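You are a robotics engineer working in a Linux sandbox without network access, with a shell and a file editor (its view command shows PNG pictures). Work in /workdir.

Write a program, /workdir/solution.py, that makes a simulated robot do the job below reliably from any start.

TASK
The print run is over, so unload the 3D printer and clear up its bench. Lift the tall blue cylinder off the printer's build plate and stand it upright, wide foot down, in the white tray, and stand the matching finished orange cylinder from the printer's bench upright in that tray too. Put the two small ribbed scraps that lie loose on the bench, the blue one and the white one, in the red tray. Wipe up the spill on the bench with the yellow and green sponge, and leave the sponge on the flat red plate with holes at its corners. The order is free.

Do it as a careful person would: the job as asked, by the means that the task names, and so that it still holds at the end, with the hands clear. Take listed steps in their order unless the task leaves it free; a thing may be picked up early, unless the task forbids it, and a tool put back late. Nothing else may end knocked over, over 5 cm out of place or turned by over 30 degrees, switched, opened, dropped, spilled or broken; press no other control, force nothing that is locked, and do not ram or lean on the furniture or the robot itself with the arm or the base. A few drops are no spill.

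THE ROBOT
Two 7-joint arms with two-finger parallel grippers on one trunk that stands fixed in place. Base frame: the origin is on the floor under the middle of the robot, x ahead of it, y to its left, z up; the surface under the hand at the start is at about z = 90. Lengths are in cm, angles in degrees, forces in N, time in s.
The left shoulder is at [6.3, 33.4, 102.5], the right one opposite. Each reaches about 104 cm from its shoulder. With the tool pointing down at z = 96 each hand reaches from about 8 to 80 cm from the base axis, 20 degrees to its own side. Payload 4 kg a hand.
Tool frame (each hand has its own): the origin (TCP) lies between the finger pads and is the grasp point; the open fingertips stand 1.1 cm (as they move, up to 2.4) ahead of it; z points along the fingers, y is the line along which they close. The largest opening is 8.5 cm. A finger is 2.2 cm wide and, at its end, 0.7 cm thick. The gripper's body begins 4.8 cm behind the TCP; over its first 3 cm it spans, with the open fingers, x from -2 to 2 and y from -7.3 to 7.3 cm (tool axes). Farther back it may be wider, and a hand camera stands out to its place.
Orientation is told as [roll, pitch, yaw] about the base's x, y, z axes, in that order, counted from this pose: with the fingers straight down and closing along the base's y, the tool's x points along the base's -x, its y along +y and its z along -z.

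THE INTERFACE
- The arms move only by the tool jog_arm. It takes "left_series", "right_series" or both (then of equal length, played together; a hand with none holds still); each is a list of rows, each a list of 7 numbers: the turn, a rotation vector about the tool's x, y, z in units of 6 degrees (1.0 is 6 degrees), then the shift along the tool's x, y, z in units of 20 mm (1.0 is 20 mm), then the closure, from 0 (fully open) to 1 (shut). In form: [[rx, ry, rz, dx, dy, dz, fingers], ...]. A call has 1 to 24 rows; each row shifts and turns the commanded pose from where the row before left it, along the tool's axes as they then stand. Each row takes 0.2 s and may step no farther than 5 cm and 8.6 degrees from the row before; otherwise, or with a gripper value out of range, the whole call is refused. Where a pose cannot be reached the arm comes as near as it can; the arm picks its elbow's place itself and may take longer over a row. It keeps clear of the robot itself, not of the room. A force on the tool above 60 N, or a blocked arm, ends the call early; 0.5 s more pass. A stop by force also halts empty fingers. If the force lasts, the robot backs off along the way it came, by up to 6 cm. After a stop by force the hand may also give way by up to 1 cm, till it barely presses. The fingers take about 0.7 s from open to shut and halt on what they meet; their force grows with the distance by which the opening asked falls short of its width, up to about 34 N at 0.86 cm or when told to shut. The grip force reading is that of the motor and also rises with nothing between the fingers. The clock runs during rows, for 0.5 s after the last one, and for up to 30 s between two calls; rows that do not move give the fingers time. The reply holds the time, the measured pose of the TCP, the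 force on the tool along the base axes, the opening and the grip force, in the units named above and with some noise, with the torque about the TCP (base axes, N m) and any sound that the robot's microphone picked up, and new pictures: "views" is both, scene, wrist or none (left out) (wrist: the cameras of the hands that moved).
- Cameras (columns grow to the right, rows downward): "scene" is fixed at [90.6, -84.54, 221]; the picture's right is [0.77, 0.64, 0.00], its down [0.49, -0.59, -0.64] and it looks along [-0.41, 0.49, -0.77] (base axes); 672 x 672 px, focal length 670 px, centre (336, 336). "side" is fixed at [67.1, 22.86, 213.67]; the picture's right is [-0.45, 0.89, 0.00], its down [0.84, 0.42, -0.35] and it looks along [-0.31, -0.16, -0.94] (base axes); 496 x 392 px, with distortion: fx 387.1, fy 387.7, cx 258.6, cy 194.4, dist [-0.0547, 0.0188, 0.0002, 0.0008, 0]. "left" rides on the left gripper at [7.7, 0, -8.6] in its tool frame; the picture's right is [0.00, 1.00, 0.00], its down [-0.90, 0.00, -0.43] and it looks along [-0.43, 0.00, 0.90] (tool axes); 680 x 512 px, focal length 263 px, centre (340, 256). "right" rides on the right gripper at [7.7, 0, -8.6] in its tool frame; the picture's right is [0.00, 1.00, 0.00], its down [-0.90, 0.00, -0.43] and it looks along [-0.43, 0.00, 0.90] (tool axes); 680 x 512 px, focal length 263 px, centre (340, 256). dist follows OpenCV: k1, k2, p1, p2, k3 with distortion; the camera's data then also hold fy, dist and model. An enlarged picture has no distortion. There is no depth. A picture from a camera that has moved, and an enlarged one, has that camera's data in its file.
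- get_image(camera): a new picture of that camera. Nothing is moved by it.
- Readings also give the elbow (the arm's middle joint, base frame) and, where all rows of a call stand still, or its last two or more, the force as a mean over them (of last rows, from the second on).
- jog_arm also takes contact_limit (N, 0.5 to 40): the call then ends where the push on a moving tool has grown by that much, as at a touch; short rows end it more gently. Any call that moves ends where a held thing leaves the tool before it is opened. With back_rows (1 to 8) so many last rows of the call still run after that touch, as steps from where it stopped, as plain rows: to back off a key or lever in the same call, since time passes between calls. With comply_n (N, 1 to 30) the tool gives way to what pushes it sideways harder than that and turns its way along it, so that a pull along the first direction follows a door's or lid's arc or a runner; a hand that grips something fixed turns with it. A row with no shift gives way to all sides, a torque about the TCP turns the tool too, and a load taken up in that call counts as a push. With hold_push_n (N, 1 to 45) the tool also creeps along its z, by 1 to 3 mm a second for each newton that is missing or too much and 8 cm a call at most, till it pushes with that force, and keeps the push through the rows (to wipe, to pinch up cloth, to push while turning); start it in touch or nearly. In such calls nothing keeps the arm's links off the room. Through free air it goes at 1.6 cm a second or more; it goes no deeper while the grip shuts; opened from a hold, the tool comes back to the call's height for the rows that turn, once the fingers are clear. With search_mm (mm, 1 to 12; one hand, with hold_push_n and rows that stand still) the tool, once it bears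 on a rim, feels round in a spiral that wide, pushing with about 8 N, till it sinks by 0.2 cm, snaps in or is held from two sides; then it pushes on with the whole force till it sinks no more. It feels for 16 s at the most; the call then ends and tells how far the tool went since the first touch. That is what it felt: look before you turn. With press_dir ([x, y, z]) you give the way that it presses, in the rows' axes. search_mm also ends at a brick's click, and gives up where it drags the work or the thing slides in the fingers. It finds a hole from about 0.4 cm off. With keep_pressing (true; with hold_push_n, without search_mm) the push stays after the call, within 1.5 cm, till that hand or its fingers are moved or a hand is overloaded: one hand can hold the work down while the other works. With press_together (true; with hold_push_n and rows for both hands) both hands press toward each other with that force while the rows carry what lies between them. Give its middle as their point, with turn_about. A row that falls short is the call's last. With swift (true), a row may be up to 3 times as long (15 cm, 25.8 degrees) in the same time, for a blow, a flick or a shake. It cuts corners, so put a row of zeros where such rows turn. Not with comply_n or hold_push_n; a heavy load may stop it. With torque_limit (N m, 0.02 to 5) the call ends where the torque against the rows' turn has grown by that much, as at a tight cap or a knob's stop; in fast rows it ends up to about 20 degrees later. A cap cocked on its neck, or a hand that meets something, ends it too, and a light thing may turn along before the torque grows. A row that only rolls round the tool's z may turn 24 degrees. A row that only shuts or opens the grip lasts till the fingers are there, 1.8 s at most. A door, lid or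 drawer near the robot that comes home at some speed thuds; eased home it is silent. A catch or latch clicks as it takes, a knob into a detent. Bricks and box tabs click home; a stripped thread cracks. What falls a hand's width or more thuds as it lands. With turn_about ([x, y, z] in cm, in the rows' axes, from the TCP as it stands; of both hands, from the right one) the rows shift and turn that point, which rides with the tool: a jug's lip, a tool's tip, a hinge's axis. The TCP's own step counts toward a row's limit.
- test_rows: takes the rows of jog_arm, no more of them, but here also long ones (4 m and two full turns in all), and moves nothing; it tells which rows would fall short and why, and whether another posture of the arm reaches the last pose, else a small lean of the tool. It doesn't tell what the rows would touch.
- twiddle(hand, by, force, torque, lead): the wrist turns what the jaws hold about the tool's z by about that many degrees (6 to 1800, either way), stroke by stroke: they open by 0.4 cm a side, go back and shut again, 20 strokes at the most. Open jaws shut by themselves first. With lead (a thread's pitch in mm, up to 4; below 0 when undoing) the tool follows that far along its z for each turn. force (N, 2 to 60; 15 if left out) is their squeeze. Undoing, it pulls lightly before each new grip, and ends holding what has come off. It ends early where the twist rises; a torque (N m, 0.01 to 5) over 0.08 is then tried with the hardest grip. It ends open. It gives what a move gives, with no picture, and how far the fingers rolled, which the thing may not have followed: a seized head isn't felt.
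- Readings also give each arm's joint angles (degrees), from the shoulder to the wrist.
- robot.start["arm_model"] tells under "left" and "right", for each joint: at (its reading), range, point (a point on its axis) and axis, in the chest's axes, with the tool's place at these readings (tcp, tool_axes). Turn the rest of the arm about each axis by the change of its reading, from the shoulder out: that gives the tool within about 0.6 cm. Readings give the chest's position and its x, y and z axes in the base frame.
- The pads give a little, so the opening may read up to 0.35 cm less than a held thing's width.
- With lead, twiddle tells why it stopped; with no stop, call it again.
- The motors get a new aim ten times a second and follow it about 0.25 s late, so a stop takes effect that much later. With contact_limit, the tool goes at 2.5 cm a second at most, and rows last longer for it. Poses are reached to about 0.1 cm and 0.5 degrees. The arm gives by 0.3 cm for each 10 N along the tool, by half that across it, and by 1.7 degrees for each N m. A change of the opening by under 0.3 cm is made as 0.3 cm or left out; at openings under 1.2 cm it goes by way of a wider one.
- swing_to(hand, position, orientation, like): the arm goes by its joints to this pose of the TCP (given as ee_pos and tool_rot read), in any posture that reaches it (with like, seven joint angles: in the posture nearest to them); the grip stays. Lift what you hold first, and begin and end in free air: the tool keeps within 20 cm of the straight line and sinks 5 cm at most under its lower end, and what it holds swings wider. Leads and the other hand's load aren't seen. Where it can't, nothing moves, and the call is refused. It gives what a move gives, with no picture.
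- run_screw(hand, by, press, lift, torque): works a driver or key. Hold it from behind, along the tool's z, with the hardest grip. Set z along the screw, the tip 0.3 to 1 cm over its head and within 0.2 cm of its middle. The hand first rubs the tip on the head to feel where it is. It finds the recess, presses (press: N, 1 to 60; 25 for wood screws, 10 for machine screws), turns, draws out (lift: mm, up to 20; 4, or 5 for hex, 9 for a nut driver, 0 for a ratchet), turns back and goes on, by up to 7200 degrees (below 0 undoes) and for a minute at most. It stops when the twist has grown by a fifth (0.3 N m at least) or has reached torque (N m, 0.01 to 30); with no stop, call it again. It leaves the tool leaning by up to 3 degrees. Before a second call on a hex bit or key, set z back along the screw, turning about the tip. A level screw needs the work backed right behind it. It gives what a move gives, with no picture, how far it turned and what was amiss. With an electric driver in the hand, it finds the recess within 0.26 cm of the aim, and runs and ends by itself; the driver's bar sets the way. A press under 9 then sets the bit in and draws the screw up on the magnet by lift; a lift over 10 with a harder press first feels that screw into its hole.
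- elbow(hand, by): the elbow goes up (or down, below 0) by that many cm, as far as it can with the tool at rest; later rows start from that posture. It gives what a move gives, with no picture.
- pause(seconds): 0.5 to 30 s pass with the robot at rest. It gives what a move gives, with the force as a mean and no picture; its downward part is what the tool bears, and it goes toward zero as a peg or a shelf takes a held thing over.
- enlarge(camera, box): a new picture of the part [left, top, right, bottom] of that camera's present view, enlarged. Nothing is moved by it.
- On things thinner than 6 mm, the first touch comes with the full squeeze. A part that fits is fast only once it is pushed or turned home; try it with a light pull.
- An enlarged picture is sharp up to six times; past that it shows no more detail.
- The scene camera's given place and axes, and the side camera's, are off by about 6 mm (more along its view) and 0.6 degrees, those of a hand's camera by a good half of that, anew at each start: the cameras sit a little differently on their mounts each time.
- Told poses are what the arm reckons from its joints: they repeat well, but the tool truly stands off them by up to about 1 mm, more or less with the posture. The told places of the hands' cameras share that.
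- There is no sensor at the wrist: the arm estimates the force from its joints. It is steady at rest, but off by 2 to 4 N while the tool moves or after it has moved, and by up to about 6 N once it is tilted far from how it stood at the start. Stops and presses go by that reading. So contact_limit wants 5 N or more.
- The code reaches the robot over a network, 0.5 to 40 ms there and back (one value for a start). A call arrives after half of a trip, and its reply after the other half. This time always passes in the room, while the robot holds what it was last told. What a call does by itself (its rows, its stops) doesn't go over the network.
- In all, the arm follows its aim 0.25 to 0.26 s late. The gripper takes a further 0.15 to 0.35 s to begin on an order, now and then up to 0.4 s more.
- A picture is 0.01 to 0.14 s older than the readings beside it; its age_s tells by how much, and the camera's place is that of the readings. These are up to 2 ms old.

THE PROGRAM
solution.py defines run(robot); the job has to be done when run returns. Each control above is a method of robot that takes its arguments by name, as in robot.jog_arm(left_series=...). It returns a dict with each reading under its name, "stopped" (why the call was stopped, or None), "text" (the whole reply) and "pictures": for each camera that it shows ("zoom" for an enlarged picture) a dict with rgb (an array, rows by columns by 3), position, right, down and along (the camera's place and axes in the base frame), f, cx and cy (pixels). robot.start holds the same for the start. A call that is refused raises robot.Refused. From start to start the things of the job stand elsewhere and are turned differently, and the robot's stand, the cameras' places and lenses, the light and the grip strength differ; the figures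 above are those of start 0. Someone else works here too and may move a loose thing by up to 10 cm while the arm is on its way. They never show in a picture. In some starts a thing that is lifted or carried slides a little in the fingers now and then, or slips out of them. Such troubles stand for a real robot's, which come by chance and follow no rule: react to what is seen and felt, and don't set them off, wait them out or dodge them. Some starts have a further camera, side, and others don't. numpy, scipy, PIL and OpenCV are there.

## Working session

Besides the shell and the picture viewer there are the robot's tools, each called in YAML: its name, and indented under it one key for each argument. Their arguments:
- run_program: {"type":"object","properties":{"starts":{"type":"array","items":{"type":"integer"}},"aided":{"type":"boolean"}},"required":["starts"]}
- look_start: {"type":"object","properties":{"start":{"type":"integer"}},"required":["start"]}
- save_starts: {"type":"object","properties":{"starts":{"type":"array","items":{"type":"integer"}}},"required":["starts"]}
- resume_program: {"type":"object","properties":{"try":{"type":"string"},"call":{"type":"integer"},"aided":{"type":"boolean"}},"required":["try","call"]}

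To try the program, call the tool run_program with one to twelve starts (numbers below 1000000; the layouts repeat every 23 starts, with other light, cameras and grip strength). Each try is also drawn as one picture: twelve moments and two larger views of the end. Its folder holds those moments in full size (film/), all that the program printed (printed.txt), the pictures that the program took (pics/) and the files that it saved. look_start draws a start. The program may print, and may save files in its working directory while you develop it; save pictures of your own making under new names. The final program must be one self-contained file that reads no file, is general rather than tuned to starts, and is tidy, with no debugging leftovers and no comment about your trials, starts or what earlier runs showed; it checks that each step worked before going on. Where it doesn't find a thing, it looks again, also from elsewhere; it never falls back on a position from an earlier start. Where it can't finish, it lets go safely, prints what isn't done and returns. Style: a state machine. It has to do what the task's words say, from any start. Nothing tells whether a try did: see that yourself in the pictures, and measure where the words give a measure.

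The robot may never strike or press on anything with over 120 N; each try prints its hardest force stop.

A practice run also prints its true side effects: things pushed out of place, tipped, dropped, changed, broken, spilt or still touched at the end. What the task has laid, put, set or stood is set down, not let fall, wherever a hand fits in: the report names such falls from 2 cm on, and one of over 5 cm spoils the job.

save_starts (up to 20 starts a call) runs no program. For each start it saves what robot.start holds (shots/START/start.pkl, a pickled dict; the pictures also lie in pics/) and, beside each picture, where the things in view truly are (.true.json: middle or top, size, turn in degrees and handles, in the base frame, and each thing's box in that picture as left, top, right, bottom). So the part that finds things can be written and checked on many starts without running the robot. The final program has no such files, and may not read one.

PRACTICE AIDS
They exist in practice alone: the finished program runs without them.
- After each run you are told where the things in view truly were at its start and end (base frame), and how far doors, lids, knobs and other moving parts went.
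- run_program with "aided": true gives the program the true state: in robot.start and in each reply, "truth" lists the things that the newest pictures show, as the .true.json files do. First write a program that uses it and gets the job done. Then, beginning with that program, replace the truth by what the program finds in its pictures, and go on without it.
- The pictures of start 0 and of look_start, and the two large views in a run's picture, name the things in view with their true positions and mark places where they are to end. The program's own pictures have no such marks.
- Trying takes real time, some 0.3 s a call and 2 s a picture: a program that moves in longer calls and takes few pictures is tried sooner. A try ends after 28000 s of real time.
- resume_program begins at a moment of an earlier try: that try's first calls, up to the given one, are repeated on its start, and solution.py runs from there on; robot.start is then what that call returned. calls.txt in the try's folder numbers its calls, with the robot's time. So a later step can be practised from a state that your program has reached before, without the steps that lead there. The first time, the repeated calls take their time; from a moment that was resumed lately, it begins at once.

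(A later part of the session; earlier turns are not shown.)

```bash
cd /workdir && cat src/3_finders.py
```

```text
# ---------------------------------------------------------------------------- finding things

def fallen_cylinder(name, x, y, yaw, z=BENCH, slope=None):
    """A cylinder on its side, with its foot at (x, y) and its stem toward `yaw`."""
    if slope is None:
        slope = -np.degrees(np.arctan2(FOOT_RADIUS - STEM_RADIUS, CYLINDER_HEIGHT - CYLINDER_PROFILE[1][0]))
    axes = spin(yaw) @ Rotation.from_euler("y", 90 - slope, degrees=True).as_matrix()
    return Thing(name, Pose(np.array([x, y, z + FOOT_RADIUS]), axes))


class Patches:
    """The patches of one colour in some views, against which silhouettes are matched."""

    def __init__(self, views, colour, hidden_by=()):
        self.layers = []
        for view in views:
            known = view.clear & ~grow(view.silhouette(hidden_by), 3)
            mask = grow(view.colour(colour), 1 if colour == "blue" else 0) & known
            self.layers.append((view, mask, known, (2 * blur(mask, 1.0) - 1) * known))

    def hearts(self, z, least, most):
        """The places at level z where the colour fills a circle with a radius in that range."""
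        for view, mask, _, _ in self.layers:
            for outline in blobs(mask, 40):
                patch = cv2.fillPoly(np.zeros(view.shape, np.uint8), [outline], 1)
                inside = cv2.distanceTransform(np.pad(patch, 1), cv2.DIST_L2, 3)[1:-1, 1:-1]
                pixels = np.argwhere(inside > 0.5 * inside.max())
                points = view.onto(pixels[:, ::-1], z)
                scales = view.scale(points)
                radii = inside[tuple(pixels.T)] / scales * (scales > 0.7 * scales.max())
                if least < radii.max() < most:
                    yield points[radii > 0.9 * radii.max()].mean(0)

    def showing(self, thing):
        """The layers in which the thing is in sight."""
        silhouettes = [layer[0].silhouette(thing.parts()) for layer in self.layers]
        return [layer for layer, silhouette in zip(self.layers, silhouettes)
                if (silhouette & layer[1]).sum() > max(0.1 * silhouette.sum(), 0.3 * (silhouette & layer[2]).sum(), 15)]

    @staticmethod
    def overlap(thing, layers):
        parts = thing.parts()
        return sum(weights[view.silhouette(parts)].sum() for view, _, _, weights in layers)

    def fit(self, make, start, steps):
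        layers = self.showing(make(*start))
        if not layers:
            return make(*start)
        for scale in (1.0, 0.4):
            start = optimise(lambda q: self.overlap(make(*q), layers), np.array(start), np.array(steps) * scale)
        return make(*start)

    def quality(self, thing, least_seen=0.55):
        """From 0 to 1: how well the colour fills the thing's silhouette and stops at its edge."""
        marks = []
        for view, mask, known, _ in self.showing(thing):
            parts = thing.parts()
            silhouette = view.silhouette(parts)
            whole = area(cv2.convexHull(np.vstack(view.hulls(parts)))[:, 0]) if len(parts) == 1 else \
                sum(area(hull) for hull in view.hulls(parts)) * 0.85
            seen = (silhouette & known).sum()
            if seen > least_seen * whole:
                near = grow(silhouette, min(1.5 * view.scale(thing.middle), 20))
                marks.append((mask & silhouette).sum() / (seen + (mask & near & ~silhouette).sum()))
        return float(np.mean(sorted(marks)[-2:])) if marks else 0.0


def distinct(points, apart):
    kept = []
    for point in points:
        if all(np.linalg.norm(point - other) > apart for other in kept):
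            kept.append(point)
    return kept


def best_match(patches, candidates, good_enough, least_seen=0.55):
    marked = [(patches.quality(thing, least_seen), thing) for thing in candidates]
    mark, thing = max(marked, key=lambda pair: pair[0], default=(0, None))
    LOG.append(mark)
    return thing if mark > good_enough else None

LOG=[]

def find_box(name, views, bench):
    """The red tray, the plate or the sponge."""
    hiding = {PLATE: (RED_TRAY, SPONGE)}.get(name, ())
    patches = Patches(views, COLOUR_OF[name], [part for thing in bench.known(*hiding) for part in thing.parts()])
    _, width, height = SIZE[name]
    for last in bench.known(name, *((SPONGE,) if name == PLATE else ())):
        floor = bench.floor_at(last.middle, name)
        refitted = patches.fit(lambda x, y, turn: flat_thing(name, x, y, 10 * turn, floor),
                               (*last.pose.origin[:2], last.yaw / 10), (0.6, 0.6, 0.4))
        if moved(last, refitted) < 3 and best_match(patches, [refitted], *{PLATE: (0.68, 0.2)}.get(name, (0.8, 0.35))):
            return refitted
    candidates = []
    for heart in distinct(patches.hearts(BENCH + height, 0.1 * width if name == PLATE else 0.33 * width, 0.8 * width), 3):
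        if not bench.in_work_area(heart):
            continue
        floor = bench.floor_at(heart, name)

        def make(x, y, turn):
            return flat_thing(name, x, y, 10 * turn, floor)
        layers = patches.showing(make(*heart[:2], 0)) or patches.layers
        turn = max(np.arange(0, 18, 1.5), key=lambda turn: patches.overlap(make(*heart[:2], turn), layers))
        for quarter in (0, 9) if name == RED_TRAY else (0,):
            candidates.append(patches.fit(make, (*heart[:2], turn + quarter), (1.5, 1.5, 1.0)))
    return best_match(patches, candidates, 0.72)


def find_cylinder(name, views, bench):
    patches = Patches(views, COLOUR_OF[name])
    standing, fallen = [], []
    for last in bench.known(name):
        floor = bench.floor_at(last.middle, name)
        refitted = patches.fit(lambda x, y: flat_thing(name, x, y, 0, floor), last.pose.origin[:2], (0.6, 0.6))
        if moved(last, refitted) < 5 and best_match(patches, [refitted], 0.8, least_seen=0.4):
            return refitted
    for level in (BENCH, BUILD_PLATE):
        for heart in distinct(patches.hearts(level + 2, 1.4, 4.5), 3):
            floor = bench.floor_at(heart, name)
            if abs(floor - level) > 3 or (level == BENCH and not bench.in_work_area(heart)):
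                continue
            standing.append(patches.fit(lambda x, y: flat_thing(name, x, y, 0, floor), heart[:2], (1.2, 1.2)))
            fallen.append((heart, floor))
    if any(patches.quality(thing, least_seen=0.2) > 0.72 for thing in standing):
        return best_match(patches, standing, 0.72)
    candidates = []
    for heart, floor in fallen:
        def make(x, y, turn):
            return fallen_cylinder(name, x, y, 10 * turn, floor)
        starts = [(*(heart - 2 * heading(10 * turn))[:2], turn) for turn in range(0, 36, 2)]
        start = max(starts, key=lambda q: patches.overlap(make(*q), patches.layers))
        candidates.append(patches.fit(make, start, (1.2, 1.2, 1.0)))
    return best_match(patches, candidates, 0.65)


def rim_points(inset):
    """Points along the four sides of the white tray, so far inside its outer edge."""
    length, width, height = SIZE[WHITE_TRAY]
    along = np.linspace(-1, 1, 14)
    x, y = length / 2 - inset, width / 2 - inset
    return np.array([lattice(along * (length / 2 - 2), [side * y], [height]) for side in (1, -1)]
                    + [lattice([side * x], along * (width / 2 - 2), [height]) for side in (1, -1)])


def find_white_tray(views, bench):
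    """The white tray shows by its rim, a pale line with darker walls and shadow on both sides."""
    height = SIZE[WHITE_TRAY][2]
    grid = map_points(BENCH + height)
    pale = [np.minimum(view.grey, 1.5) * (view.saturation < 0.25) for view in views]
    ridges, seen = np.zeros(grid.shape[:2], np.float32), np.zeros(grid.shape[:2], np.float32)
    for view, image in zip(views, pale):
        flat, clear = view.sample(image, grid), view.sees(grid)
        ridge = cv2.morphologyEx(flat, cv2.MORPH_TOPHAT, disc(2)) * (flat > 0.6)
        ridges += np.minimum(ridge, 0.15) * clear
        seen += clear
    ridges = blur(ridges / np.maximum(seen, 1), 0.8) * bench.in_work_area(grid)
    peaks = []
    for yaw in range(0, 180, 4):
        kernel = np.zeros((61, 61), np.float32)
        corners = lattice((-1, 1), (-1, 1), [0])[[0, 1, 3, 2]] * (np.array(SIZE[WHITE_TRAY]) - TRAY_RIM) / 2
        cv2.polylines(kernel, [np.round((corners @ spin(yaw).T)[:, 1::-1] * 32 + 480).astype(np.int32)], True, 1.0, shift=4)
        response = cv2.filter2D(ridges, -1, kernel / kernel.sum(), borderType=cv2.BORDER_CONSTANT)
        row, column = np.unravel_index(response.argmax(), response.shape)
        peaks.append((response.max(), MAP_X[row], MAP_Y[column], yaw / 10))
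    bands = np.array([rim_points(inset) for inset in (-0.3, TRAY_RIM / 2, TRAY_RIM + 0.3)])

    def ridge_along_rim(q, steps):
        points = flat_thing(WHITE_TRAY, q[0], q[1], 10 * q[2]).pose.outward(bands).reshape(3, -1, 3)
        total = count = 0
        for view, image, clear in steps:
            outer, rim, inner = view.sample(image, points)
            weight = (view.sample(clear, points).min(0) > 0.99) * view.scale(points[1])
            total, count = total + weight * np.clip(2 * rim - outer - inner, -0.3, 0.6), count + weight
        return total.reshape(4, -1), count.reshape(4, -1)

    layers = [(view, image.astype(np.float32), view.clear.astype(np.float32)) for view, image in zip(views, pale)]
    q = optimise(lambda q: ridge_along_rim(q, layers)[0].sum(), np.array(max(peaks)[1:]), (0.3, 0.3, 0.15))
    total, count = ridge_along_rim(q, layers)
    in_sight, on_rim = count > 0, total > 0.06 * count
    LOG.append((round(max(peaks)[0],3),in_sight.mean().round(2), (on_rim.sum() / max(in_sight.sum(),1)).round(2), on_rim.sum(1)))
    if in_sight.mean() < 0.5 or on_rim.sum() < 0.7 * in_sight.sum() or np.sort(on_rim.sum(1))[1] < 4:
        return None
    return flat_thing(WHITE_TRAY, q[0], q[1], 10 * q[2])


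def grown_outline(outline, by):
    spokes = outline - outline.mean(0)
    return outline + by * spokes / np.maximum(np.linalg.norm(spokes, axis=1, keepdims=True), 1e-6)


def local_ground(image, size):
    """The median of an image, with values from 0 to 1, over a window around each pixel."""
    coarse = np.clip(image * 255, 0, 255).astype(np.uint8)
    return cv2.medianBlur(coarse, int(np.clip(size, 15, 151)) | 1).astype(np.float32) / 255


def tray_floor(view, tray, inset):
    """The pixels that show the tray's floor, short of a strip along the walls."""
    length, width, height = SIZE[tray.name]
    corners = lattice((-1, 1), (-1, 1), [0]) * (length / 2 - inset, width / 2 - inset, 0)
    mouth = lattice((-1, 1), (-1, 1), [1]) * (length / 2 - TRAY_RIM, width / 2 - TRAY_RIM, height)
    return view.silhouette([tray.pose.outward(corners + 0.8 * UP)]) & view.silhouette([tray.pose.outward(mouth)])


def white_patches(view, bench):
    """White plastic is a little bluer than the bench; in the white tray its ribs give it away."""
    scale = float(view.scale(view.onto(view.centre - (0, 80), BENCH)))
    pale = (view.saturation < 0.27) & (view.value > 0.3) & view.clear
    blueness = 0.5 + (view.rgb[..., 2] - view.rgb[..., 0]) / (view.grey + 0.05)
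    ground = local_ground(np.where(pale & (np.abs(blueness - 0.5) < 0.15), blueness, 0.5), 9 * scale)
    mask = (blur(blueness, max(0.8, 0.08 * scale)) > ground + 0.03) & ~grow(view.saturation > 0.4, 0.35 * scale)
    for tray in bench.known(WHITE_TRAY):
        rough = np.abs(view.grey / 2 - local_ground(view.grey / 2, 5 * scale)) > 0.06
        mask = np.where(view.silhouette(tray.parts()), rough & tray_floor(view, tray, 2.2), mask)
    for tray in bench.known(RED_TRAY):
        mask |= tray_floor(view, tray, TRAY_WALL) & ~grow(view.colour("blue"), 0.3 * scale)
    mask = cv2.morphologyEx((mask & pale).astype(np.uint8), cv2.MORPH_CLOSE, disc(0.2 * scale))
    return cv2.morphologyEx(mask, cv2.MORPH_OPEN, disc(0.2 * scale)) > 0


def find_scrap(name, views, bench):
    """The scrap, with its outline from the view that shows it best."""
    marked = []
    for view in views:
        mask = white_patches(view, bench) if name == WHITE_SCRAP else view.colour("blue")
        accounted = grow(view.silhouette([part for thing in bench.known(*PARTS) if thing.name != name
                                          for part in thing.parts()]), 4)
        for pixels in blobs(mask, 15):
            floor = bench.floor_at(view.onto(pixels.mean(0), BENCH + 0.5), name)
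            outline = view.onto(cv2.convexHull(pixels)[:, 0], floor + 0.5)
            (x, y), sides, yaw = cv2.minAreaRect(outline[:, :2].astype(np.float32))
            scrap = flat_thing(name, x, y, yaw + 90 * (sides[1] > sides[0]), floor)
            if not (bench.in_work_area(scrap.middle) and 1.0 < area(outline) < 9 and max(sides) < 4.6):
                continue
            patch = cv2.fillPoly(np.zeros(view.shape, np.uint8), [pixels], 1) > 0
            scale = view.scale(scrap.middle)
            around = grow(patch, min(1.3 * scale, 30)) & ~grow(patch, min(0.4 * scale, 10))
            if not view.sees(grown_outline(outline, 0.3)).all():
                continue
            plain = (((view.saturation < 0.2) & (view.value > 0.5) & ~mask) | accounted)[around & view.clear].mean()
            red, green, _ = view.rgb[patch].mean(0)
            white = (view.saturation[patch] < 0.27).mean() > 0.8 and (red < green + 0.01 or floor > BENCH)
            ribbed = view.grey[patch].std() > 0.04 * view.grey[patch].mean()
            whole = area(outline) > 2.2 and min(sides) > 1.3 and patch.sum() > 0.75 * area(cv2.convexHull(pixels)[:, 0])
            if name == WHITE_SCRAP and not (white and ribbed and whole and plain > 0.9):
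                continue
            scrap.outline = outline
            marked.append((np.log(scale) + plain - 1.5 * abs(np.log(area(outline) / 4.8)), scrap))
    LOG.append([(round(m,1),t.middle[:2].round(),round(area(t.outline),1)) for m,t in marked])
    return max(marked, key=lambda pair: pair[0], default=(0, None))[1]


def find_spill(views, bench):
    """A smooth amber patch that lies flat on the bench."""
    marked = []
    for view in views:
        for pixels in blobs(view.colour("amber"), 60):
            outline = view.onto(cv2.convexHull(pixels)[:, 0], BENCH)
            core = cv2.erode(cv2.fillPoly(np.zeros(view.shape, np.uint8), [pixels], 1), disc(3)) > 0
            if not (bench.in_work_area(outline).all() and 10 < area(outline) < 200 and core.any()):
                continue
            hue, saturation, value = (np.median(channel[core]) for channel in (view.hue, view.saturation, view.value))
            grain = np.median(np.abs(blur(view.grey, 1) - blur(view.grey, 3))[core]) / value
            if 26 < hue < 38 and 0.36 < saturation < 0.68 and value > 0.62 and grain < 0.014:
                spill = flat_thing(SPILL, *outline.mean(0)[:2])
                spill.outline = outline
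                marked.append((area(outline) * view.scale(spill.middle) ** 0.25, spill))
    return max(marked, key=lambda pair: pair[0], default=(0, None))[1]


def find_printer(views):
    """The printer shows by its green button, with an orange one beside it and a red one beyond and below."""
    marked = []
    for view in views:
        for pixels in blobs(view.colour("green"), 20):
            button = view.onto(cv2.convexHull(pixels)[:, 0], PRINT_BUTTON[2]).mean(0)
            for _ in range(3):
                rays = view.rays(cv2.convexHull(pixels)[:, 0])
                face = view.camera.origin + rays * (button[0] - view.camera.origin[0]) / np.maximum(rays[:, :1], 1e-3)
                button = view.onto(view.project((face.min(0) + face.max(0)) / 2), PRINT_BUTTON[2])
            _, width, height = np.ptp(face, axis=0)
            if not (1.9 < width < 3.6 and 1.2 < height < 3.2 and view.sees(face).all()):
                continue
            spots = lattice([0], (-0.8, 0, 0.8), (-0.55, 0.55))
            warm = (view.hue > -15) & (view.hue < 32) & (view.saturation > 0.4) & (view.value > 0.2)
            heat, stop = (view.sample(warm, button + spots + at).mean() for at in ((0, -3.2, 0), (0, -6.4, -2.8)))
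            LOG.append(np.round([width,height,heat,stop],2))
            if heat > 0.5 and stop > 0.5:
                marked.append((view.scale(button), flat_thing(PRINTER, *(button - PRINT_BUTTON)[:2], 0, 0)))
    return max(marked, key=lambda pair: pair[0], default=(0, None))[1]


def find_in_hand(view, thing):
    """Where a held thing is now: it can only slide between the pads and swivel about their axis."""
    in_tool = view.tool.inverse() @ thing.pose

    def make(x, z, turn):
        slip = Pose(np.array([x, 0, z]), Rotation.from_euler("y", 10 * turn, degrees=True).as_matrix())
        return Thing(thing.name, view.tool @ slip @ in_tool)
    glossy_tip = [thing.pose.outward(ring(1.8, CYLINDER_HEIGHT - 0.4))] if thing.name in CYLINDERS else []
    patches = Patches([view], COLOUR_OF[thing.name], glossy_tip)
    fitted = patches.fit(make, (0, 0, 0), (0.5, 0.5, 0.4))
    before, after = (patches.quality(guess, least_seen=0.1) for guess in (thing, fitted))
    LOG.append((before,after))
    if after < 0.55:
        return None
    return fitted if after > before + 0.08 else thing


def find_litter(view, tray, apart_from):
    """Blocks around whatever lies in the red tray, apart from the given scraps."""
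    scale = float(view.scale(tray.middle))
    ribs = blur(np.abs(blur(view.grey, 0.6) - blur(view.grey, 0.15 * scale)), 0.2 * scale)
    mask = cv2.morphologyEx((ribs > 0.019 * blur(view.grey, 1.5 * scale)).astype(np.uint8), cv2.MORPH_CLOSE, disc(0.3 * scale))
    mask = (cv2.erode(mask, disc(0.25 * scale)) > 0) & tray_floor(view, tray, 1.6) & view.clear
    mask &= ~grow(view.silhouette([scrap.outline for scrap in apart_from]), 0.35 * scale)
    mask = cv2.morphologyEx(mask.astype(np.uint8), cv2.MORPH_OPEN, disc(0.25 * scale))
    outlines = [view.onto(pixels, BENCH + 1) for pixels in blobs(mask)]
    return [block_around(outline, BENCH + 1.5) for outline in outlines if 0.8 < area(outline) < 30]


def block_around(points, top):
    (x, y), sides, yaw = cv2.minAreaRect(points[:, :2].astype(np.float32))
    return Block(np.array([x, y]), yaw, np.array(sides) / 2, BENCH, top, 0.2)


def spill_remains(view, spill):
    """The points of the spill's place that are still stained, and the share of the place that was seen."""
    outline = grown_outline(spill.outline, 2.0)
    points = points_within(outline, 0.4)
    warmth = blur((view.rgb[..., 0] - view.rgb[..., 2]) / (view.grey + 0.05), 1.5)
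    around = grown_outline(spill.outline, 3.0)
    usual = np.median(view.sample(warmth, np.vstack([around, points])))
    amber = (view.hue > 18) & (view.hue < 45) & (view.saturation < 0.7) & (view.value > 0.5)
    stained = cv2.morphologyEx((amber & (warmth > min(usual, 0.05) + 0.07)).astype(np.uint8), cv2.MORPH_OPEN, disc(2))
    seen = view.sees(points)
    LOG.append(np.percentile(view.sample(warmth, points)[seen]-usual,[50,90,99,100]) if seen.any() else None)
    return points[seen & (view.sample(stained, points) > 0.5)], view.sees(points_within(spill.outline, 0.4)).mean()


def points_within(outline, step):
    polygon = cv2.convexHull(outline[:, :2].astype(np.float32))
    low, high = outline.min(0), outline.max(0)
    grid = lattice(np.arange(low[0], high[0] + step, step), np.arange(low[1], high[1] + step, step), [BENCH])
    return grid[[cv2.pointPolygonTest(polygon, (x, y), False) >= 0 for x, y, _ in grid]]


class Bench:
    """What is known about the bench and the things on it."""

    def __init__(self):
        self.things = {}
        self.bare = np.zeros((len(MAP_X), len(MAP_Y)), bool)
        self.strange = np.zeros_like(self.bare)
        self.clutter, self.litter = [], []

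    def known(self, *names):
        return [self.things[name] for name in names if name in self.things]

    def in_work_area(self, points):
        front = self.things[PRINTER].pose.origin[0] + PRINTER_FRONT if PRINTER in self.things else 55
        return (points[..., 0] > MAP_X[0]) & (points[..., 0] < front + 2)

    def floor_at(self, point, name):
        """The height at which the named thing would rest at that place."""
        for printer in self.known(PRINTER):
            if name in CYLINDERS and np.abs(point - printer.pose.origin)[:2].max() < 10:
                return BUILD_PLATE
        for under in self.known(*TRAYS, PLATE) if name not in (*TRAYS, PLATE) else ():
            if under.depth_in(point) > 0:
                return BENCH + (SIZE[PLATE][2] if under.name == PLATE else TRAY_FLOOR)
        return BENCH

    def find(self, name, views):
        if name == PRINTER:
            return find_printer(views)
        if name == WHITE_TRAY:
            return find_white_tray(views, self)
        if name == SPILL:
            return find_spill(views, self)
        return (find_cylinder if name in CYLINDERS else find_scrap if name in SCRAPS else find_box)(name, views, self)

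    def locate(self, name, views):
        """Look for a thing in the views and note where it is."""
        thing = self.find(name, views)
        if thing is not None:
            self.things[name] = thing
        return thing

    def note_moves(self, view, but):
        """Take in bulky things that this view shows to be somewhere else than they were."""
        for old in self.known(RED_TRAY, SPONGE, PLATE, WHITE_TRAY, *CYLINDERS):
            in_sight = view.sees(old.middle[None])[0] and view.scale(old.middle) > 5
            if old.name not in but and in_sight and self.in_work_area(old.middle):
                new = self.find(old.name, [view])
                if new is not None and 1.5 < np.linalg.norm(new.middle - old.middle) < 16:
                    self.things[old.name] = new

    def note_ground(self, view):
        """Map where the bench is bare, and put blocks around things that are no part of the job."""
        grid = map_points(BENCH)
        parts = [part for thing in self.known(*PARTS) for part in thing.parts()]
        accounted = grow(view.silhouette(parts + [spill.outline for spill in self.known(SPILL)]), 7)
        plain = (view.saturation < 0.2) & (view.value > 0.5)
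        steep = np.linalg.norm(grid - view.camera.origin, axis=-1) < 1.8 * (view.camera.origin[2] - BENCH)
        seen = view.sees(grid) & steep & (view.sample(accounted, grid) < 0.5)
        self.bare |= seen & (view.sample(plain, grid) > 0.5)
        self.strange |= seen & (view.sample(plain, grid) <= 0.5)
        left = self.strange & ~self.bare & self.in_work_area(grid + (4, 0, 0))
        for printer in self.known(PRINTER):
            left &= clearance(grid[..., None, :], printer.blocks()) > 2.5
        left = cv2.morphologyEx(left.astype(np.uint8), cv2.MORPH_OPEN, disc(1))
        outlines = [grid[pixels[:, 1], pixels[:, 0]] for pixels in blobs(left, 6)]
        on_bench = grow(self.bare, 2)
        self.clutter = [block_around(outline, BENCH + 6.5) for outline, pixels in zip(outlines, blobs(left, 6))
                        if area(outline) < 150 and on_bench[pixels[:, 1], pixels[:, 0]].mean() > 0.3]

    def blocks(self, *but):
        """Everything that is in the way, apart from the named things."""
        blocks = [block for thing in self.things.values() if thing.name not in but for block in thing.blocks()]
        own = [thing.pose.origin for thing in self.known(*but)]
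        clutter = [block for block in self.clutter if all(block.distance(point + 0.5 * UP) > 0 for point in own)]
        return blocks + clutter + self.litter

    def bare_spots(self, radius):
        """Places on the bench with nothing on them within that radius."""
        free = cv2.erode(cv2.morphologyEx(self.bare.astype(np.uint8), cv2.MORPH_CLOSE, disc(1)), disc(2 * radius))
        spots = map_points(BENCH)[::6, ::6][free[::6, ::6] > 0]
        spots = spots[self.in_work_area(spots + (radius + 2, 0, 0))]
        covers = [block_around(thing.parts()[0], BENCH + 1) for thing in self.known(*TRAYS, PLATE)]
        covers += [block_around(spill.outline, BENCH + 1) for spill in self.known(SPILL)]
        return spots[clearance(spots[:, None], self.blocks() + covers, radius + 1) > radius]
```

```bash
cd /workdir && cat dev/debug.py; cut -c1-260 runs/012_start17/log.txt | sed -n 1,175p
```

```text
import time as _time, pickle as _pk
_LOGF=open('log.txt','w')
def _log(*a):
    _LOGF.write(' '.join(str(x) for x in a)+'\n'); _LOGF.flush()
np.set_printoptions(precision=2,suppress=True,linewidth=200)
_VIEWS=[]
def _wrap(cls,name,after):
    f=getattr(cls,name)
    def g(self,*a,**k):
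        t=_time.process_time(); r=f(self,*a,**k); after(self,r,_time.process_time()-t,*a,**k); return r
    setattr(cls,name,g)
def _desc(t): return 'None' if t is None else f'{t.pose.origin} yaw {t.yaw:.0f}'+('' if t.upright else f' axis {t.pose.axes[:,2]}')+(f' area {area(t.outline):.1f}' if t.outline is not None else '')
def _state(name):
    f=getattr(Job,name)
    def g(self):
        _log('==',name.upper(),self.name,f'call {_N[0]} cpu {_time.process_time():.0f}')
        try: return f(self)
        except Setback as e: _log('!! SETBACK',e); raise
        finally:
            _pk.dump(dict(views=_VIEWS),open('views.pkl','wb'))
    setattr(Job,name,g)
for _s in State:
    if _s is not State.END: _state(_s.name.lower())
_Q=[0]
_nm=Bench.note_moves
def _note_moves(self,view,but):
    old=dict(self.things); _Q[0]=1
    try: _nm(self,view,but)
    finally: _Q[0]=0
    for n,t in self.things.items():
        if old.get(n) is not t: _log('  MOVED',n,_desc(old[n]),'->',_desc(t))
Bench.note_moves=_note_moves
def _found(self,r,t,name,views):
    if _Q[0]: LOG.clear(); return
    _log('  find',name,_desc(r),'|',str([np.round(x,2) if isinstance(x,float) else x for x in LOG[-1:]]).replace('np.float64','').replace('array','')[:150]); LOG.clear()
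_wrap(Bench,'find',_found)
def _looked(self,r,t):
    _log(f' look {_N[0]:03d}_{self.hand}',self.present_stance().round().astype(int).tolist(),'w',self.width,'j',np.round(self.joints).astype(int).tolist())
    _VIEWS.append(dict(n=_N[0],hand=self.hand,width=self.width,mount=None if self.mount is None else (self.mount.origin,self.mount.axes),held=None if self.held is None else (self.held.name,self.held.pose.origin,self.held.pose.axes)))
_wrap(Arm,'look',_looked)
_wrap(Arm,'route',lambda self,r,t,goal,*a,**k: (r is None or t>1.5) and _log('  route',self.hand,self.stance(goal).round(),r and len(r),f'{t:.1f}s'))
_wrap(Arm,'jog',lambda self,r,t,rows,**k: r and _log('  stop',r[11:75],self.tool.origin,'w',self.width))
_wrap(Arm,'feel',lambda self,r,t,*a: _log('  feel left',round(r,2),self.tool.origin))
_wrap(Arm,'fingers',lambda self,r,t,o: _log('  fingers',round(o,2),self.width))
_wrap(Job,'reach',lambda self,r,t: _log('  grasp',self.arm.hand,self.arm.stance(self.plan.pose),'open',round(self.plan.opening,2),'room',np.round(self.arm.room(self.plan,self.bench.blocks(self.name),0,3),2),f'{t:.1f}s'))
_wrap(Job,'bring_to',lambda self,r,t,arm,p: _log('  place',r and (arm.stance(self.plan.pose).round(1).tolist(),round(float(arm.room(self.plan,self.bench.blocks(PLATE),0,3)),2),round(float(self.plan.cost),1)),f'{t:.1f}s'))
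_wrap(Job,'look_around',lambda self,r,t,arm: _log('  mount',arm.mount.origin,round(bearing(arm.mount.axes[:,0]),2)))
_wrap(Job,'survey',lambda self,r,t: _log('  clutter',[(b.centre.round().tolist(),np.round(b.half,1).tolist()) for b in self.bench.clutter]))
_wrap(Job,'stroke',lambda self,r,t,arm,a,b: _log('  stroke',a.origin,b.origin))
_wrap(Job,'is_clean',lambda self,r,t,v: _log('  clean',r,LOG[-1:]))
_fih=find_in_hand
def find_in_hand(view,thing):
    r=_fih(view,thing); _log('  in hand',r and (view.tool.inward(r.middle)-view.tool.inward(thing.middle),turn_between(view.tool.axes.T@thing.pose.axes,view.tool.axes.T@r.pose.axes).round()),np.round(LOG[-1],2)); return r
_fl=find_litter
def find_litter(view,tray,a):
    r=_fl(view,tray,a); _log('  litter',[(b.centre.round(1).tolist(),np.round(b.half,1).tolist()) for b in r]); return r
_N=[0]
class _Robot:
    def __init__(s,r): s._r=r
    def __getattr__(s,n):
        f=getattr(s._r,n)
        if n in('start','Refused'): return f
        def g(**k):
            _N[0]+=1; r=f(**k)
            if n=='test_rows' and 'fall short' in r['text']: _log('  test:',r['text'][:200].replace('\n',' '))
            return r
        return g
def print(*a):
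    import builtins
    _log('PRINT',*a); s=' '.join(map(str,a)); builtins.print(s if s.startswith('Not') else s[:70])
def run(robot):
    Job(_Robot(robot)).run()
== SURVEY None call 0 cpu 1
 look 003_right [35, -14, 125, 326, 0, 0] w 8.5 j [31, 8, -3, 61, 0, 112, 147]
 look 006_right [33, -45, 125, 339, 0, 0] w 8.5 j [0, 0, 24, 69, 0, 111, 159]
 look 009_right [30, -58, 125, 321, 0, 0] w 8.5 j [-16, 8, 39, 61, -5, 113, 147]
  mount [ 0.16 -0.23 -0.29] -0.12
 look 012_left [35, 14, 125, 33, 0, 0] w 8.5 j [-14, 22, -83, 59, 24, 117, 123]
 look 015_left [33, 45, 125, 22, 0, 0] w 8.5 j [-88, 22, -104, 67, 24, 116, 130]
 look 018_left [30, 58, 125, 40, 0, 0] w 8.5 j [-94, 22, -85, 59, 25, 116, 117]
  mount [ 0.14 -0.27 -0.52] 0.57
  find printer [82.88 17.68  0.  ] yaw 0 | [([2.66, 2.27, 0.  , 0.  ])]
 look 021_right [51, -10, 122, 317, 40, 0] w 8.5 j [31, 4, -12, 85, 30, 63, 130]
  find printer [82.98 17.68  0.  ] yaw 0 | [([2.67, 2.24, 1.  , 1.  ])]
  find red tray [43.41 22.7  90.  ] yaw 7 | [(0.95)]
  find sponge [26.23 45.91 90.  ] yaw 1 | [(0.95)]
  find red plate [42.6  37.77 90.  ] yaw 27 | [(0.96)]
  find white tray [29.99 -4.79 90.  ] yaw 138 | [(np.float32(0.093), (1.0), (1.0), ([14, 14, 14, 14]))]
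  find blue cylinder None | [0]
  find orange cylinder [ 22.47 -38.51  90.  ] yaw 0 | [(0.9)]
  find spill [28.7  22.64 90.  ] yaw 0 area 46.2 | []
  find blue scrap [61.06  7.06 90.  ] yaw 135 area 4.9 | [[((2.2), ([61.,  7.]), 4.8), ((2.4), ([61.,  7.]), 4.9)]]
  find white scrap [ 28.96 -21.83  90.  ] yaw 22 area 4.9 | [[((2.5), ([ 29., -22.]), 3.6), ((3.0), ([ 29., -22.]), 4.9), ((2.8), ([ 29., -22.]), 5.1)]]
  clutter [([57.0, 42.0], [1.0, 1.2]), ([55.0, -22.0], [3.0, 1.5]), ([56.0, 75.0], [4.5, 5.5])]
== CHOOSE None call 21 cpu 3
== FIND white scrap call 21 cpu 3
 look 026_left [46, 25, 116, 52, 0, 0] w 8.5 j [-30, 28, -76, 68, 28, 103, 103]
  find red tray [43.56 22.68 90.  ] yaw 7 | [(0.97)]
  litter [([47.9, 20.1], [1.0, 1.1]), ([42.6, 26.6], [1.5, 1.1])]
 look 031_right [33, -23, 110, 318, 0, 0] w 8.5 j [25, -4, 4, 101, 0, 83, 139]
  find white scrap [ 28.89 -21.62  90.  ] yaw 26 area 4.5 | [[((3.2), ([ 29., -22.]), 4.5)]]
== REACH white scrap call 31 cpu 3
  fingers 4.73 4.72
  grasp right [ 28.87 -21.63  92.58 272.37   0.     0.  ] open 4.73 room 0.84 1.4s
== GRIP white scrap call 34 cpu 5
 look 035_right [29, -22, 100, 272, 0, 0] w 4.72 j [25, -4, -1, 120, 0, 64, 94]
  find white scrap [ 28.9  -21.61  90.  ] yaw 30 area 4.7 | [[((3.6), ([ 29., -22.]), 4.7)]]
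  feel left 0.06 [ 28.83 -21.6   92.6 ]
  fingers 0 1.78
== CARRY white scrap call 41 cpu 5
  place ([43.7, 22.2, 93.5, 229.1, -2.6, 14.8], 0.79, 1.1) 0.2s
 look 044_right [43, 22, 100, 229, -3, 15] w 1.78 j [48, 46, -6, 48, -7, 76, 49]
  find red tray [43.65 22.93 90.  ] yaw 7 | [(0.95)]
== SET_DOWN white scrap call 44 cpu 5
  feel left 0.1 [43.66 22.06 94.69]
  feel left 0.06 [43.68 22.21 93.48]
  fingers 2.98 3.01
== CHECK white scrap call 48 cpu 5
 look 054_left [46, 25, 111, 51, 0, 0] w 8.5 j [-34, 29, -75, 78, 28, 93, 103]
  find white scrap [43.54 22.64 90.38] yaw 11 area 4.8 | [[((3.2), ([44., 23.]), 4.8)]]
  litter [([48.2, 19.8], [1.0, 1.5]), ([42.6, 26.6], [1.6, 1.3])]
== CHOOSE white scrap call 54 cpu 6
== FIND blue scrap call 54 cpu 6
 look 057_left [46, 25, 116, 51, 0, 0] w 8.5 j [-30, 27, -74, 68, 27, 103, 104]
  find red tray [43.59 22.75 90.  ] yaw 7 | [(0.95)]
  litter [([48.1, 20.0], [1.0, 1.1]), ([42.6, 26.6], [1.4, 1.3]), ([43.6, 22.6], [1.6, 1.3])]
 look 060_left [54, 7, 109, 159, 17, 10] w 8.5 j [16, 31, -43, 68, 41, 87, 4]
  find blue scrap [61.22  6.96 90.  ] yaw 138 area 4.4 | [[((2.8), ([61.,  7.]), 4.4)]]
== REACH blue scrap call 60 cpu 6
!! SETBACK there is no clear way to grasp it
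PRINT reach (blue scrap): there is no clear way to grasp it
== RECOVER blue scrap call 60 cpu 10
== CHOOSE blue scrap call 60 cpu 10
== FIND blue scrap call 60 cpu 10
 look 063_left [41, 25, 117, 154, 0, 0] w 8.5 j [-23, 10, -45, 76, 7, 96, 20]
  find red tray [43.79 22.91 90.  ] yaw 7 | [(0.94)]
  litter [([42.8, 26.8], [1.1, 1.3]), ([43.8, 22.7], [1.5, 1.2]), ([48.2, 20.0], [0.9, 1.1])]
 look 066_left [54, 7, 109, 159, 17, 10] w 8.5 j [16, 32, -43, 68, 41, 87, 4]
  find blue scrap [61.3   7.04 90.  ] yaw 129 area 4.5 | [[((2.8), ([61.,  7.]), 4.5)]]
== REACH blue scrap call 66 cpu 11
!! SETBACK there is no clear way to grasp it
PRINT reach (blue scrap): there is no clear way to grasp it
== RECOVER blue scrap call 66 cpu 15
== CHOOSE blue scrap call 66 cpu 15
== FIND blue scrap call 66 cpu 15
 look 069_left [41, 25, 117, 152, 0, 0] w 8.5 j [-24, 10, -46, 76, 7, 96, 20]
  find red tray [43.78 22.94 90.  ] yaw 7 | [(0.94)]
  litter [([43.0, 26.7], [1.3, 1.0]), ([43.8, 22.8], [1.5, 1.2]), ([48.0, 20.1], [0.9, 1.0])]
 look 072_left [54, 7, 109, 159, 17, 10] w 8.5 j [16, 32, -44, 67, 42, 88, 4]
  find blue scrap [61.23  7.   90.  ] yaw 149 area 4.3 | [[((2.7), ([61.,  7.]), 4.3)]]
== REACH blue scrap call 72 cpu 16
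!! SETBACK there is no clear way to grasp it
PRINT reach (blue scrap): there is no clear way to grasp it
== RECOVER blue scrap call 72 cpu 19
== CHOOSE blue scrap call 72 cpu 19
== FIND sponge call 72 cpu 19
 look 075_left [26, 25, 112, 162, 0, 0] w 8.5 j [-25, -16, -31, 104, -8, 90, 35]
  find spill [29.01 22.6  90.  ] yaw 0 area 46.9 | []
 look 078_left [39, 38, 114, 172, 0, 0] w 8.5 j [-33, 4, -27, 86, 2, 91, 6]
  find red plate [42.69 38.02 90.  ] yaw 26 | [(0.98)]
 look 081_left [23, 45, 113, 167, 0, 0] w 8.5 j [-50, -16, -9, 103, -3, 92, 20]
  find sponge [26.44 46.11 90.  ] yaw 1 | [(0.93)]
== REACH sponge call 81 cpu 20
  fingers 8.5 8.5
  grasp left [ 26.44  46.11  93.   149.8    0.     0.  ] open 8.5 room 3.0 0.4s
== GRIP sponge call 83 cpu 21
 look 084_left [26, 46, 102, 149, 0, 0] w 8.5 j [-44, -6, -10, 118, -1, 69, 34]
  find sponge [26.38 46.04 90.  ] yaw 0 | [(0.91)]
  feel left 0.09 [26.47 46.05 93.01]
  fingers 4.9 5.08
 look 091_left [26, 46, 102, 149, 0, 0] w 5.0 j [-43, -7, -8, 118, -1, 69, 34]
  in hand (array([0., 0., 0.]), array([0., 0., 0.])) [0.89 0.94]
== WIPE sponge call 91 cpu 21
  stop row 11 (left hand): the force on the tool changed by as much as  [28.58 16.22 93.1 ] w 5.04
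  feel left 0.69 [28.58 16.22 93.1 ]
  stroke [28.44 16.2  93.12] [28.44 29.2  93.12]
  stop row 12 (left hand): the force on the tool changed by as much as  [28.54 16.11 93.03] w 5.04
  feel left 0.62 [28.54 16.11 93.03]
  stroke [28.44 16.2  93.12] [28.44 29.2  93.12]
 look 108_left [22, 23, 112, 214, 0, 0] w 5.0 j [-13, -21, -27, 106, -9, 93, -13]
  in hand (array([0., 0., 0.]), array([0., 0., 0.])) [0.91 0.95]
  clean True [array([-0.  ,  0.01,  0.01,  0.02])]
== CARRY sponge call 108 cpu 22
  place ([42.8, 38.0, 94.9, 199.9, -0.0, 0.3], 3.0, 0.1) 0.2s
 look 111_left [43, 38, 99, 200, 0, 0] w 5.0 j [-23, 13, -19, 103, 5, 64, -25]
  in hand (array([0., 0., 0.]), array([0., 0., 0.])) [0.89 0.94]
== SET_DOWN sponge call 111 cpu 22
  feel left 0.1 [42.73 37.96 96.16]
  stop row 14 (left hand): the force on the tool changed by as much as  [42.72 37.98 94.95] w 5.04
  feel left 1.53 [42.72 37.98 94.95]
  fingers 7.6 7.63
== CHECK sponge call 115 cpu 22
 look 118_left [39, 37, 115, 194, 0, 0] w 7.63 j [-26, 4, -22, 84, 1, 93, -15]
  find sponge [42.75 38.1  91.8 ] yaw 27 | [(0.96)]
== CHOOSE sponge call 118 cpu 23
== FIND blue cylinder call 118 cpu 23
 look 121_left [28, -3, 122, 199, 0, 0] w 7.63 j [33, 24, -51, 52, 20, 112, -34]
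  find white tray [30.65 -4.66 90.  ] yaw 139 | [(np.float32(0.094), (1.0), (1.0), ([14, 14, 14, 14]))]
 look 124_left [53, 18, 124, 37, 62, 0] w 7.63 j [-17, -10, -43, 108, 41, 30, 124]
  find blue cylinder [83.05 17.8  99.3 ] yaw 0 | [(0.94)]
== REACH blue cylinder call 124 cpu 24
  fingers 7.0 7.03
  grasp left [ 82.75  17.79 109.8   21.69  85.95   3.  ] open 7.0 room 1.0 1.0s
== GRIP blue cylinder call 127 cpu 25
 look 128_left [57, 17, 110, 43, 86, 3] w 7.03 j [-90, -47, -99, 137, -12, -44, 140]
  find blue cylinder [84.19 17.77 99.3 ] yaw 0 | [(0.96)]
 look 130_left [77, 18, 110, 24, 86, 3] w 7.03 j [-120, -54, -112, 107, -2, -36, 134]
  find blue cylinder [83.56 17.8  99.3 ] yaw 0 | [(0.94)]
  feel left 0.1 [ 83.23  17.81 109.89]
  fingers 0 3.04
== CARRY blue cylinder call 136 cpu 25
  test: left hand would fall short: row 12 (row 12: the arm would meet the other arm; short by 2.9 cm and 4.0 degrees; no clear posture reaches the last pose from here; it does with the tool turned by [-1.0, 
  test: left hand would fall short: row 12 (row 12: the arm would meet the other arm; short by 2.9 cm and 4.0 degrees; no clear posture reaches the last pose from here; it does with the tool turned by [-1.0, 
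  test: left hand would fall short: row 12 (row 12: the arm would meet the other arm; short by 2.9 cm and 4.0 degrees; no clear posture reaches the last pose from here; it does with the tool turned by [-1.0, 
  test: left hand would fall short: row 12 (row 12: the arm would meet the other arm; short by 2.9 cm and 4.0 degrees; no clear posture reaches the last pose from here; it does with the tool turned by [-1.0, 
  route left [ 33. -10. 106. 120.  73.  46.] None 0.3s
  test: left hand would fall short: row 12 (row 12: the arm would meet the other arm; short by 3.0 cm and 4.0 degrees; no clear posture reaches the last pose from here; it does with the tool turned by [-1.0, 
  test: left hand would fall short: row 17, 18 (row 17: the arm would meet the other arm; short by 2.2 cm and 2.0 degrees; no clear posture reaches the last pose from here; it does with the tool turned by [-1
  test: left hand would fall short: row 12 (row 12: the arm would meet the other arm; short by 3.0 cm and 4.0 degrees; no clear posture reaches the last pose from here; it does with the tool turned by [-1.0, 
  test: left hand would fall short: row 12 (row 12: the arm would meet the other arm; short by 3.0 cm and 4.0 degrees; no clear posture reaches the last pose from here; it does with the tool turned by [-1.0, 
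  route left [ 34. -10. 106. 120.  73.  46.] None 0.2s
  test: left hand would fall short: row 20 (row 20: the arm would meet the robot's body; short by 1.5 cm and 0.0 degrees; another posture of the arm reaches the last pose)
  test: left hand would fall short: row 22 (row 22: the arm would meet the robot's body; short by 1.5 cm and 0.0 degrees; another posture of the arm reaches the last pose)
  test: left hand would fall short: row 15, 16 (row 15: the arm would meet the robot's body; short by 0.7 cm and 1.0 degrees; another posture of the arm reaches the last pose)
  test: left hand would fall short: row 16, 17, 18 (row 16: the arm would meet the robot's body; short by 1.4 cm and 1.0 degrees; another posture of the arm reaches the last pose)
  route left [ 38. -29. 106.  48.  71. -48.] None 0.2s
  place ([46.7, -17.2, 100.6, 104.3, 77.5, 37.8], 2.27, 12.1) 1.5s
 look 151_left [47, -17, 106, 104, 78, 38] w 3.04 j [-88, -104, -35, 55, 124, -87, -59]
  in hand (array([0., 0., 0.]), array([0., 0., 0.])) [0.92 0.98]
== SET_DOWN blue cylinder call 151 cpu 26
  feel left 0.04 [ 46.7  -17.15 101.77]
  stop row 7 (left hand): the force on the tool changed by as much as w [ 46.79 -17.1  101.38] w 3.04
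  feel left 2.28 [ 46.79 -17.1  101.38]
  fingers 6.0 6.05
== CHECK blue cylinder call 155 cpu 26
 look 162_right [45, -20, 121, 221, 0, 0] w 3.01 j [25, 16, 10, 57, -3, 108, 44]
  find blue cylinder [ 47.54 -16.55  90.  ] yaw 0 | [(0.93)]
== CHOOSE blue cylinder call 162 cpu 27
== FIND blue cylinder call 162 cpu 27
 look 165_right [30, -7, 122, 212, 0, 0] w 3.01 j [44, 7, -4, 67, 1, 106, 32]
  find white tray None | [(np.float32(0.032), (1.0), (0.32), ([ 1,  3,  0, 14]))]
 look 168_right [30, -7, 121, 212, 0, 0] w 3.01 j [44, 8, -3, 67, 0, 105, 33]
  find white tray None | [(np.float32(0.031), (1.0), (0.29), ([ 0,  2,  0, 14]))]
 look 171_right [35, -4, 120, 222, 3, 15] w 3.01 j [36, 5, 0, 75, -10, 89, 42]
  find white tray None | [(np.float32(0.027), (0.88), (0.35), ([ 1,  2,  0, 14]))]
 look 174_right [36, -22, 121, 219, 0, 0] w 3.01 j [26, 2, 8, 74, -1, 104, 41]
  find white tray None | [(np.float32(0.028), (1.0), (0.21), ([11,  0,  1,  0]))]
```

```bash
cd /workdir && ls runs/012_start17 runs/012_start17/film; sed -n 130,165p runs/012_start17/calls.txt | cut -c1-200; cat dev/pic.py; cat dev/k.py
```

```text
runs/012_start17:
calls.txt
film
film.png
log.txt
pics
printed.txt
solution.py
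views.pkl

runs/012_start17/film:
00_0s.png
01_25s.png
02_62s.png
03_85s.png
04_111s.png
05_142s.png
06_203s.png
07_256s.png
08_320s.png
09_402s.png
10_557s.png
11_622s.png
130 189.7 s get_image
131 192.3 s jog_arm
132 193.8 s jog_arm
133 195.5 s jog_arm
134 196.3 s jog_arm
135 200.4 s jog_arm
136 201.4 s pause
137 201.7 s test_rows
138 201.9 s test_rows
139 202.0 s test_rows
140 202.0 s test_rows
141 202.1 s test_rows
142 202.2 s test_rows
143 202.2 s test_rows
144 202.3 s test_rows
145 202.7 s test_rows
146 202.8 s test_rows
147 202.9 s test_rows
148 202.9 s test_rows
149 203.1 s test_rows
150 210.0 s jog_arm
151 210.0 s get_image
152 212.2 s jog_arm
153 214.2 s jog_arm
154 215.7 s jog_arm
155 217.2 s jog_arm
156 217.4 s test_rows
157 222.7 s jog_arm
158 228.0 s jog_arm
159 228.9 s jog_arm
160 229.0 s test_rows
161 232.4 s jog_arm
162 232.4 s get_image
163 232.9 s test_rows
164 234.6 s jog_arm
165 234.6 s get_image
"""pic.py RUN [-crop l,t,r,b] [-k scale] [-n cols] call numbers... -> /tmp/a.png"""
import sys,glob,pickle,cv2,numpy as np
a=sys.argv[1:]; run=glob.glob(f'/workdir/runs/{a.pop(0)}*')[0]
crop=None;k=0.75;n=3;g=0.8
while a and a[0].startswith('-'):
    o=a.pop(0);v=a.pop(0)
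    if o=='-crop':crop=list(map(int,v.split(',')))
    if o=='-k':k=float(v)
    if o=='-n':n=int(v)
    if o=='-g':g=float(v)
V=pickle.load(open(run+'/views.pkl','rb'))['views']
fs=sorted((f for f in glob.glob(run+'/pics/*.png') if not f.split('/')[-1].startswith('000')),key=lambda f:int(f.split('/')[-1].split('_')[0]))
m={v['n']:f for v,f in zip(V,fs)}
o=[]
for c in a:
    i=cv2.imread(m[int(c)])
    if crop:i=i[crop[1]:crop[3],crop[0]:crop[2]]
    i=cv2.resize(i,None,fx=k,fy=k,interpolation=cv2.INTER_AREA if k<1 else cv2.INTER_CUBIC)
    i=(255*(i/255.)**g).astype('uint8'); cv2.putText(i,c,(5,15),0,.5,(0,255,255),1); o.append(i)
n=min(n,len(o))
while len(o)%n:o.append(np.zeros_like(o[0]))
cv2.imwrite('/tmp/a.png',np.vstack([np.hstack(o[i:i+n]) for i in range(0,len(o),n)]))
"""kinematic mock for planning tests"""
from d import *
START=pickle.load(open('/workdir/shots/0/start.pkl','rb'))
class FakeRobot:
    class Refused(Exception): pass
    start=START
def bench_of(l):
    b=Bench(); T=TRUTH[l]; c=T['blue cylinder']['centre']
    b.things[PRINTER]=flat_thing(PRINTER,c[0],c[1],0,0)
    for n,k in TN.items():
        if k not in T: continue
        t=T[k]; y=t.get('yaw') or 0
        if n==SPONGE:
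            cc=np.array(t['corners']); y=bearing(cc[1]-cc[0]) if np.linalg.norm((cc[1]-cc[0])[:2])>7.5 else bearing(cc[2]-cc[1])
        b.things[n]=flat_thing(n,*t['centre'][:2],y,BUILD_PLATE if n==BLUE_CYLINDER else BENCH)
        if n in SCRAPS: b.things[n].outline=b.things[n].pose.outward(ring(1,0.5,8)*(1.35,1.05,1))
    b.things[SPILL]=flat_thing(SPILL,c[0]-54.3,c[1]+5.3); b.things[SPILL].outline=b.things[SPILL].pose.outward(ring(3.8,0))
    b.clutter=[Block(np.array([c[0]+x,c[1]+y]),0,h,90,96.5,.2) for x,y,h in ((-28.3,-40.2,(3,1.5)),(-26.8,24.8,(1.2,1.2)),(-31.3,30.8,(1.8,1.8)),(-27,58,(4,5.4)))]
    g=map_points(BENCH); b.bare=(g[...,0]>c[0]-63)&(g[...,0]<c[0]-21)
    return b
def job_of(l):
    j=Job.__new__(Job); j.arms=[Arm(FakeRobot,h) for h in ('right','left')]; j.bench=bench_of(l)
    j.arm,j.name,j.plan=j.arms[0],None,None; j.done,j.slipped,j.tries=set(),set(),Counter(); j.wiped=False
    for a in j.arms: put(a,a.pose_of(np.array([23,a.side*58,124,100,0,0.])))
    return j
def put(a,pose):
    a.tool=pose; a.joints=list(a.joints); a.joints[6]=a.side*(180-a.stance(pose)[3])
    reach=a.wrist(pose)-a.shoulder; span=np.linalg.norm(reach); n=unit(np.cross(UP,reach)); al=(UPPER_ARM**2-FOREARM**2+span**2)/(2*span)
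    a.elbow=a.shoulder+(al*reach+np.sqrt(max(0,UPPER_ARM**2-al**2))*np.cross(reach,n))/span
ROWS=[0]
def _move(a,poses,**k):
    for p in poses:
        t=np.linalg.norm(turn_between(a.tool.axes,p.axes)); d=np.linalg.norm(p.origin-a.tool.origin)
        assert t<8.5 and d<4.9,(t,d)
        put(a,p); ROWS[0]+=1
Arm.move=_move; Arm.reaches=lambda a,p:True
def _f(a,o): a.width=max(o,3.0)
Arm.fingers=_f
```

```bash
cd /workdir && python3 dev/pic.py 012_start17 -n 2 -k 0.9 121 151 162 165
```

```text
(no output)
```

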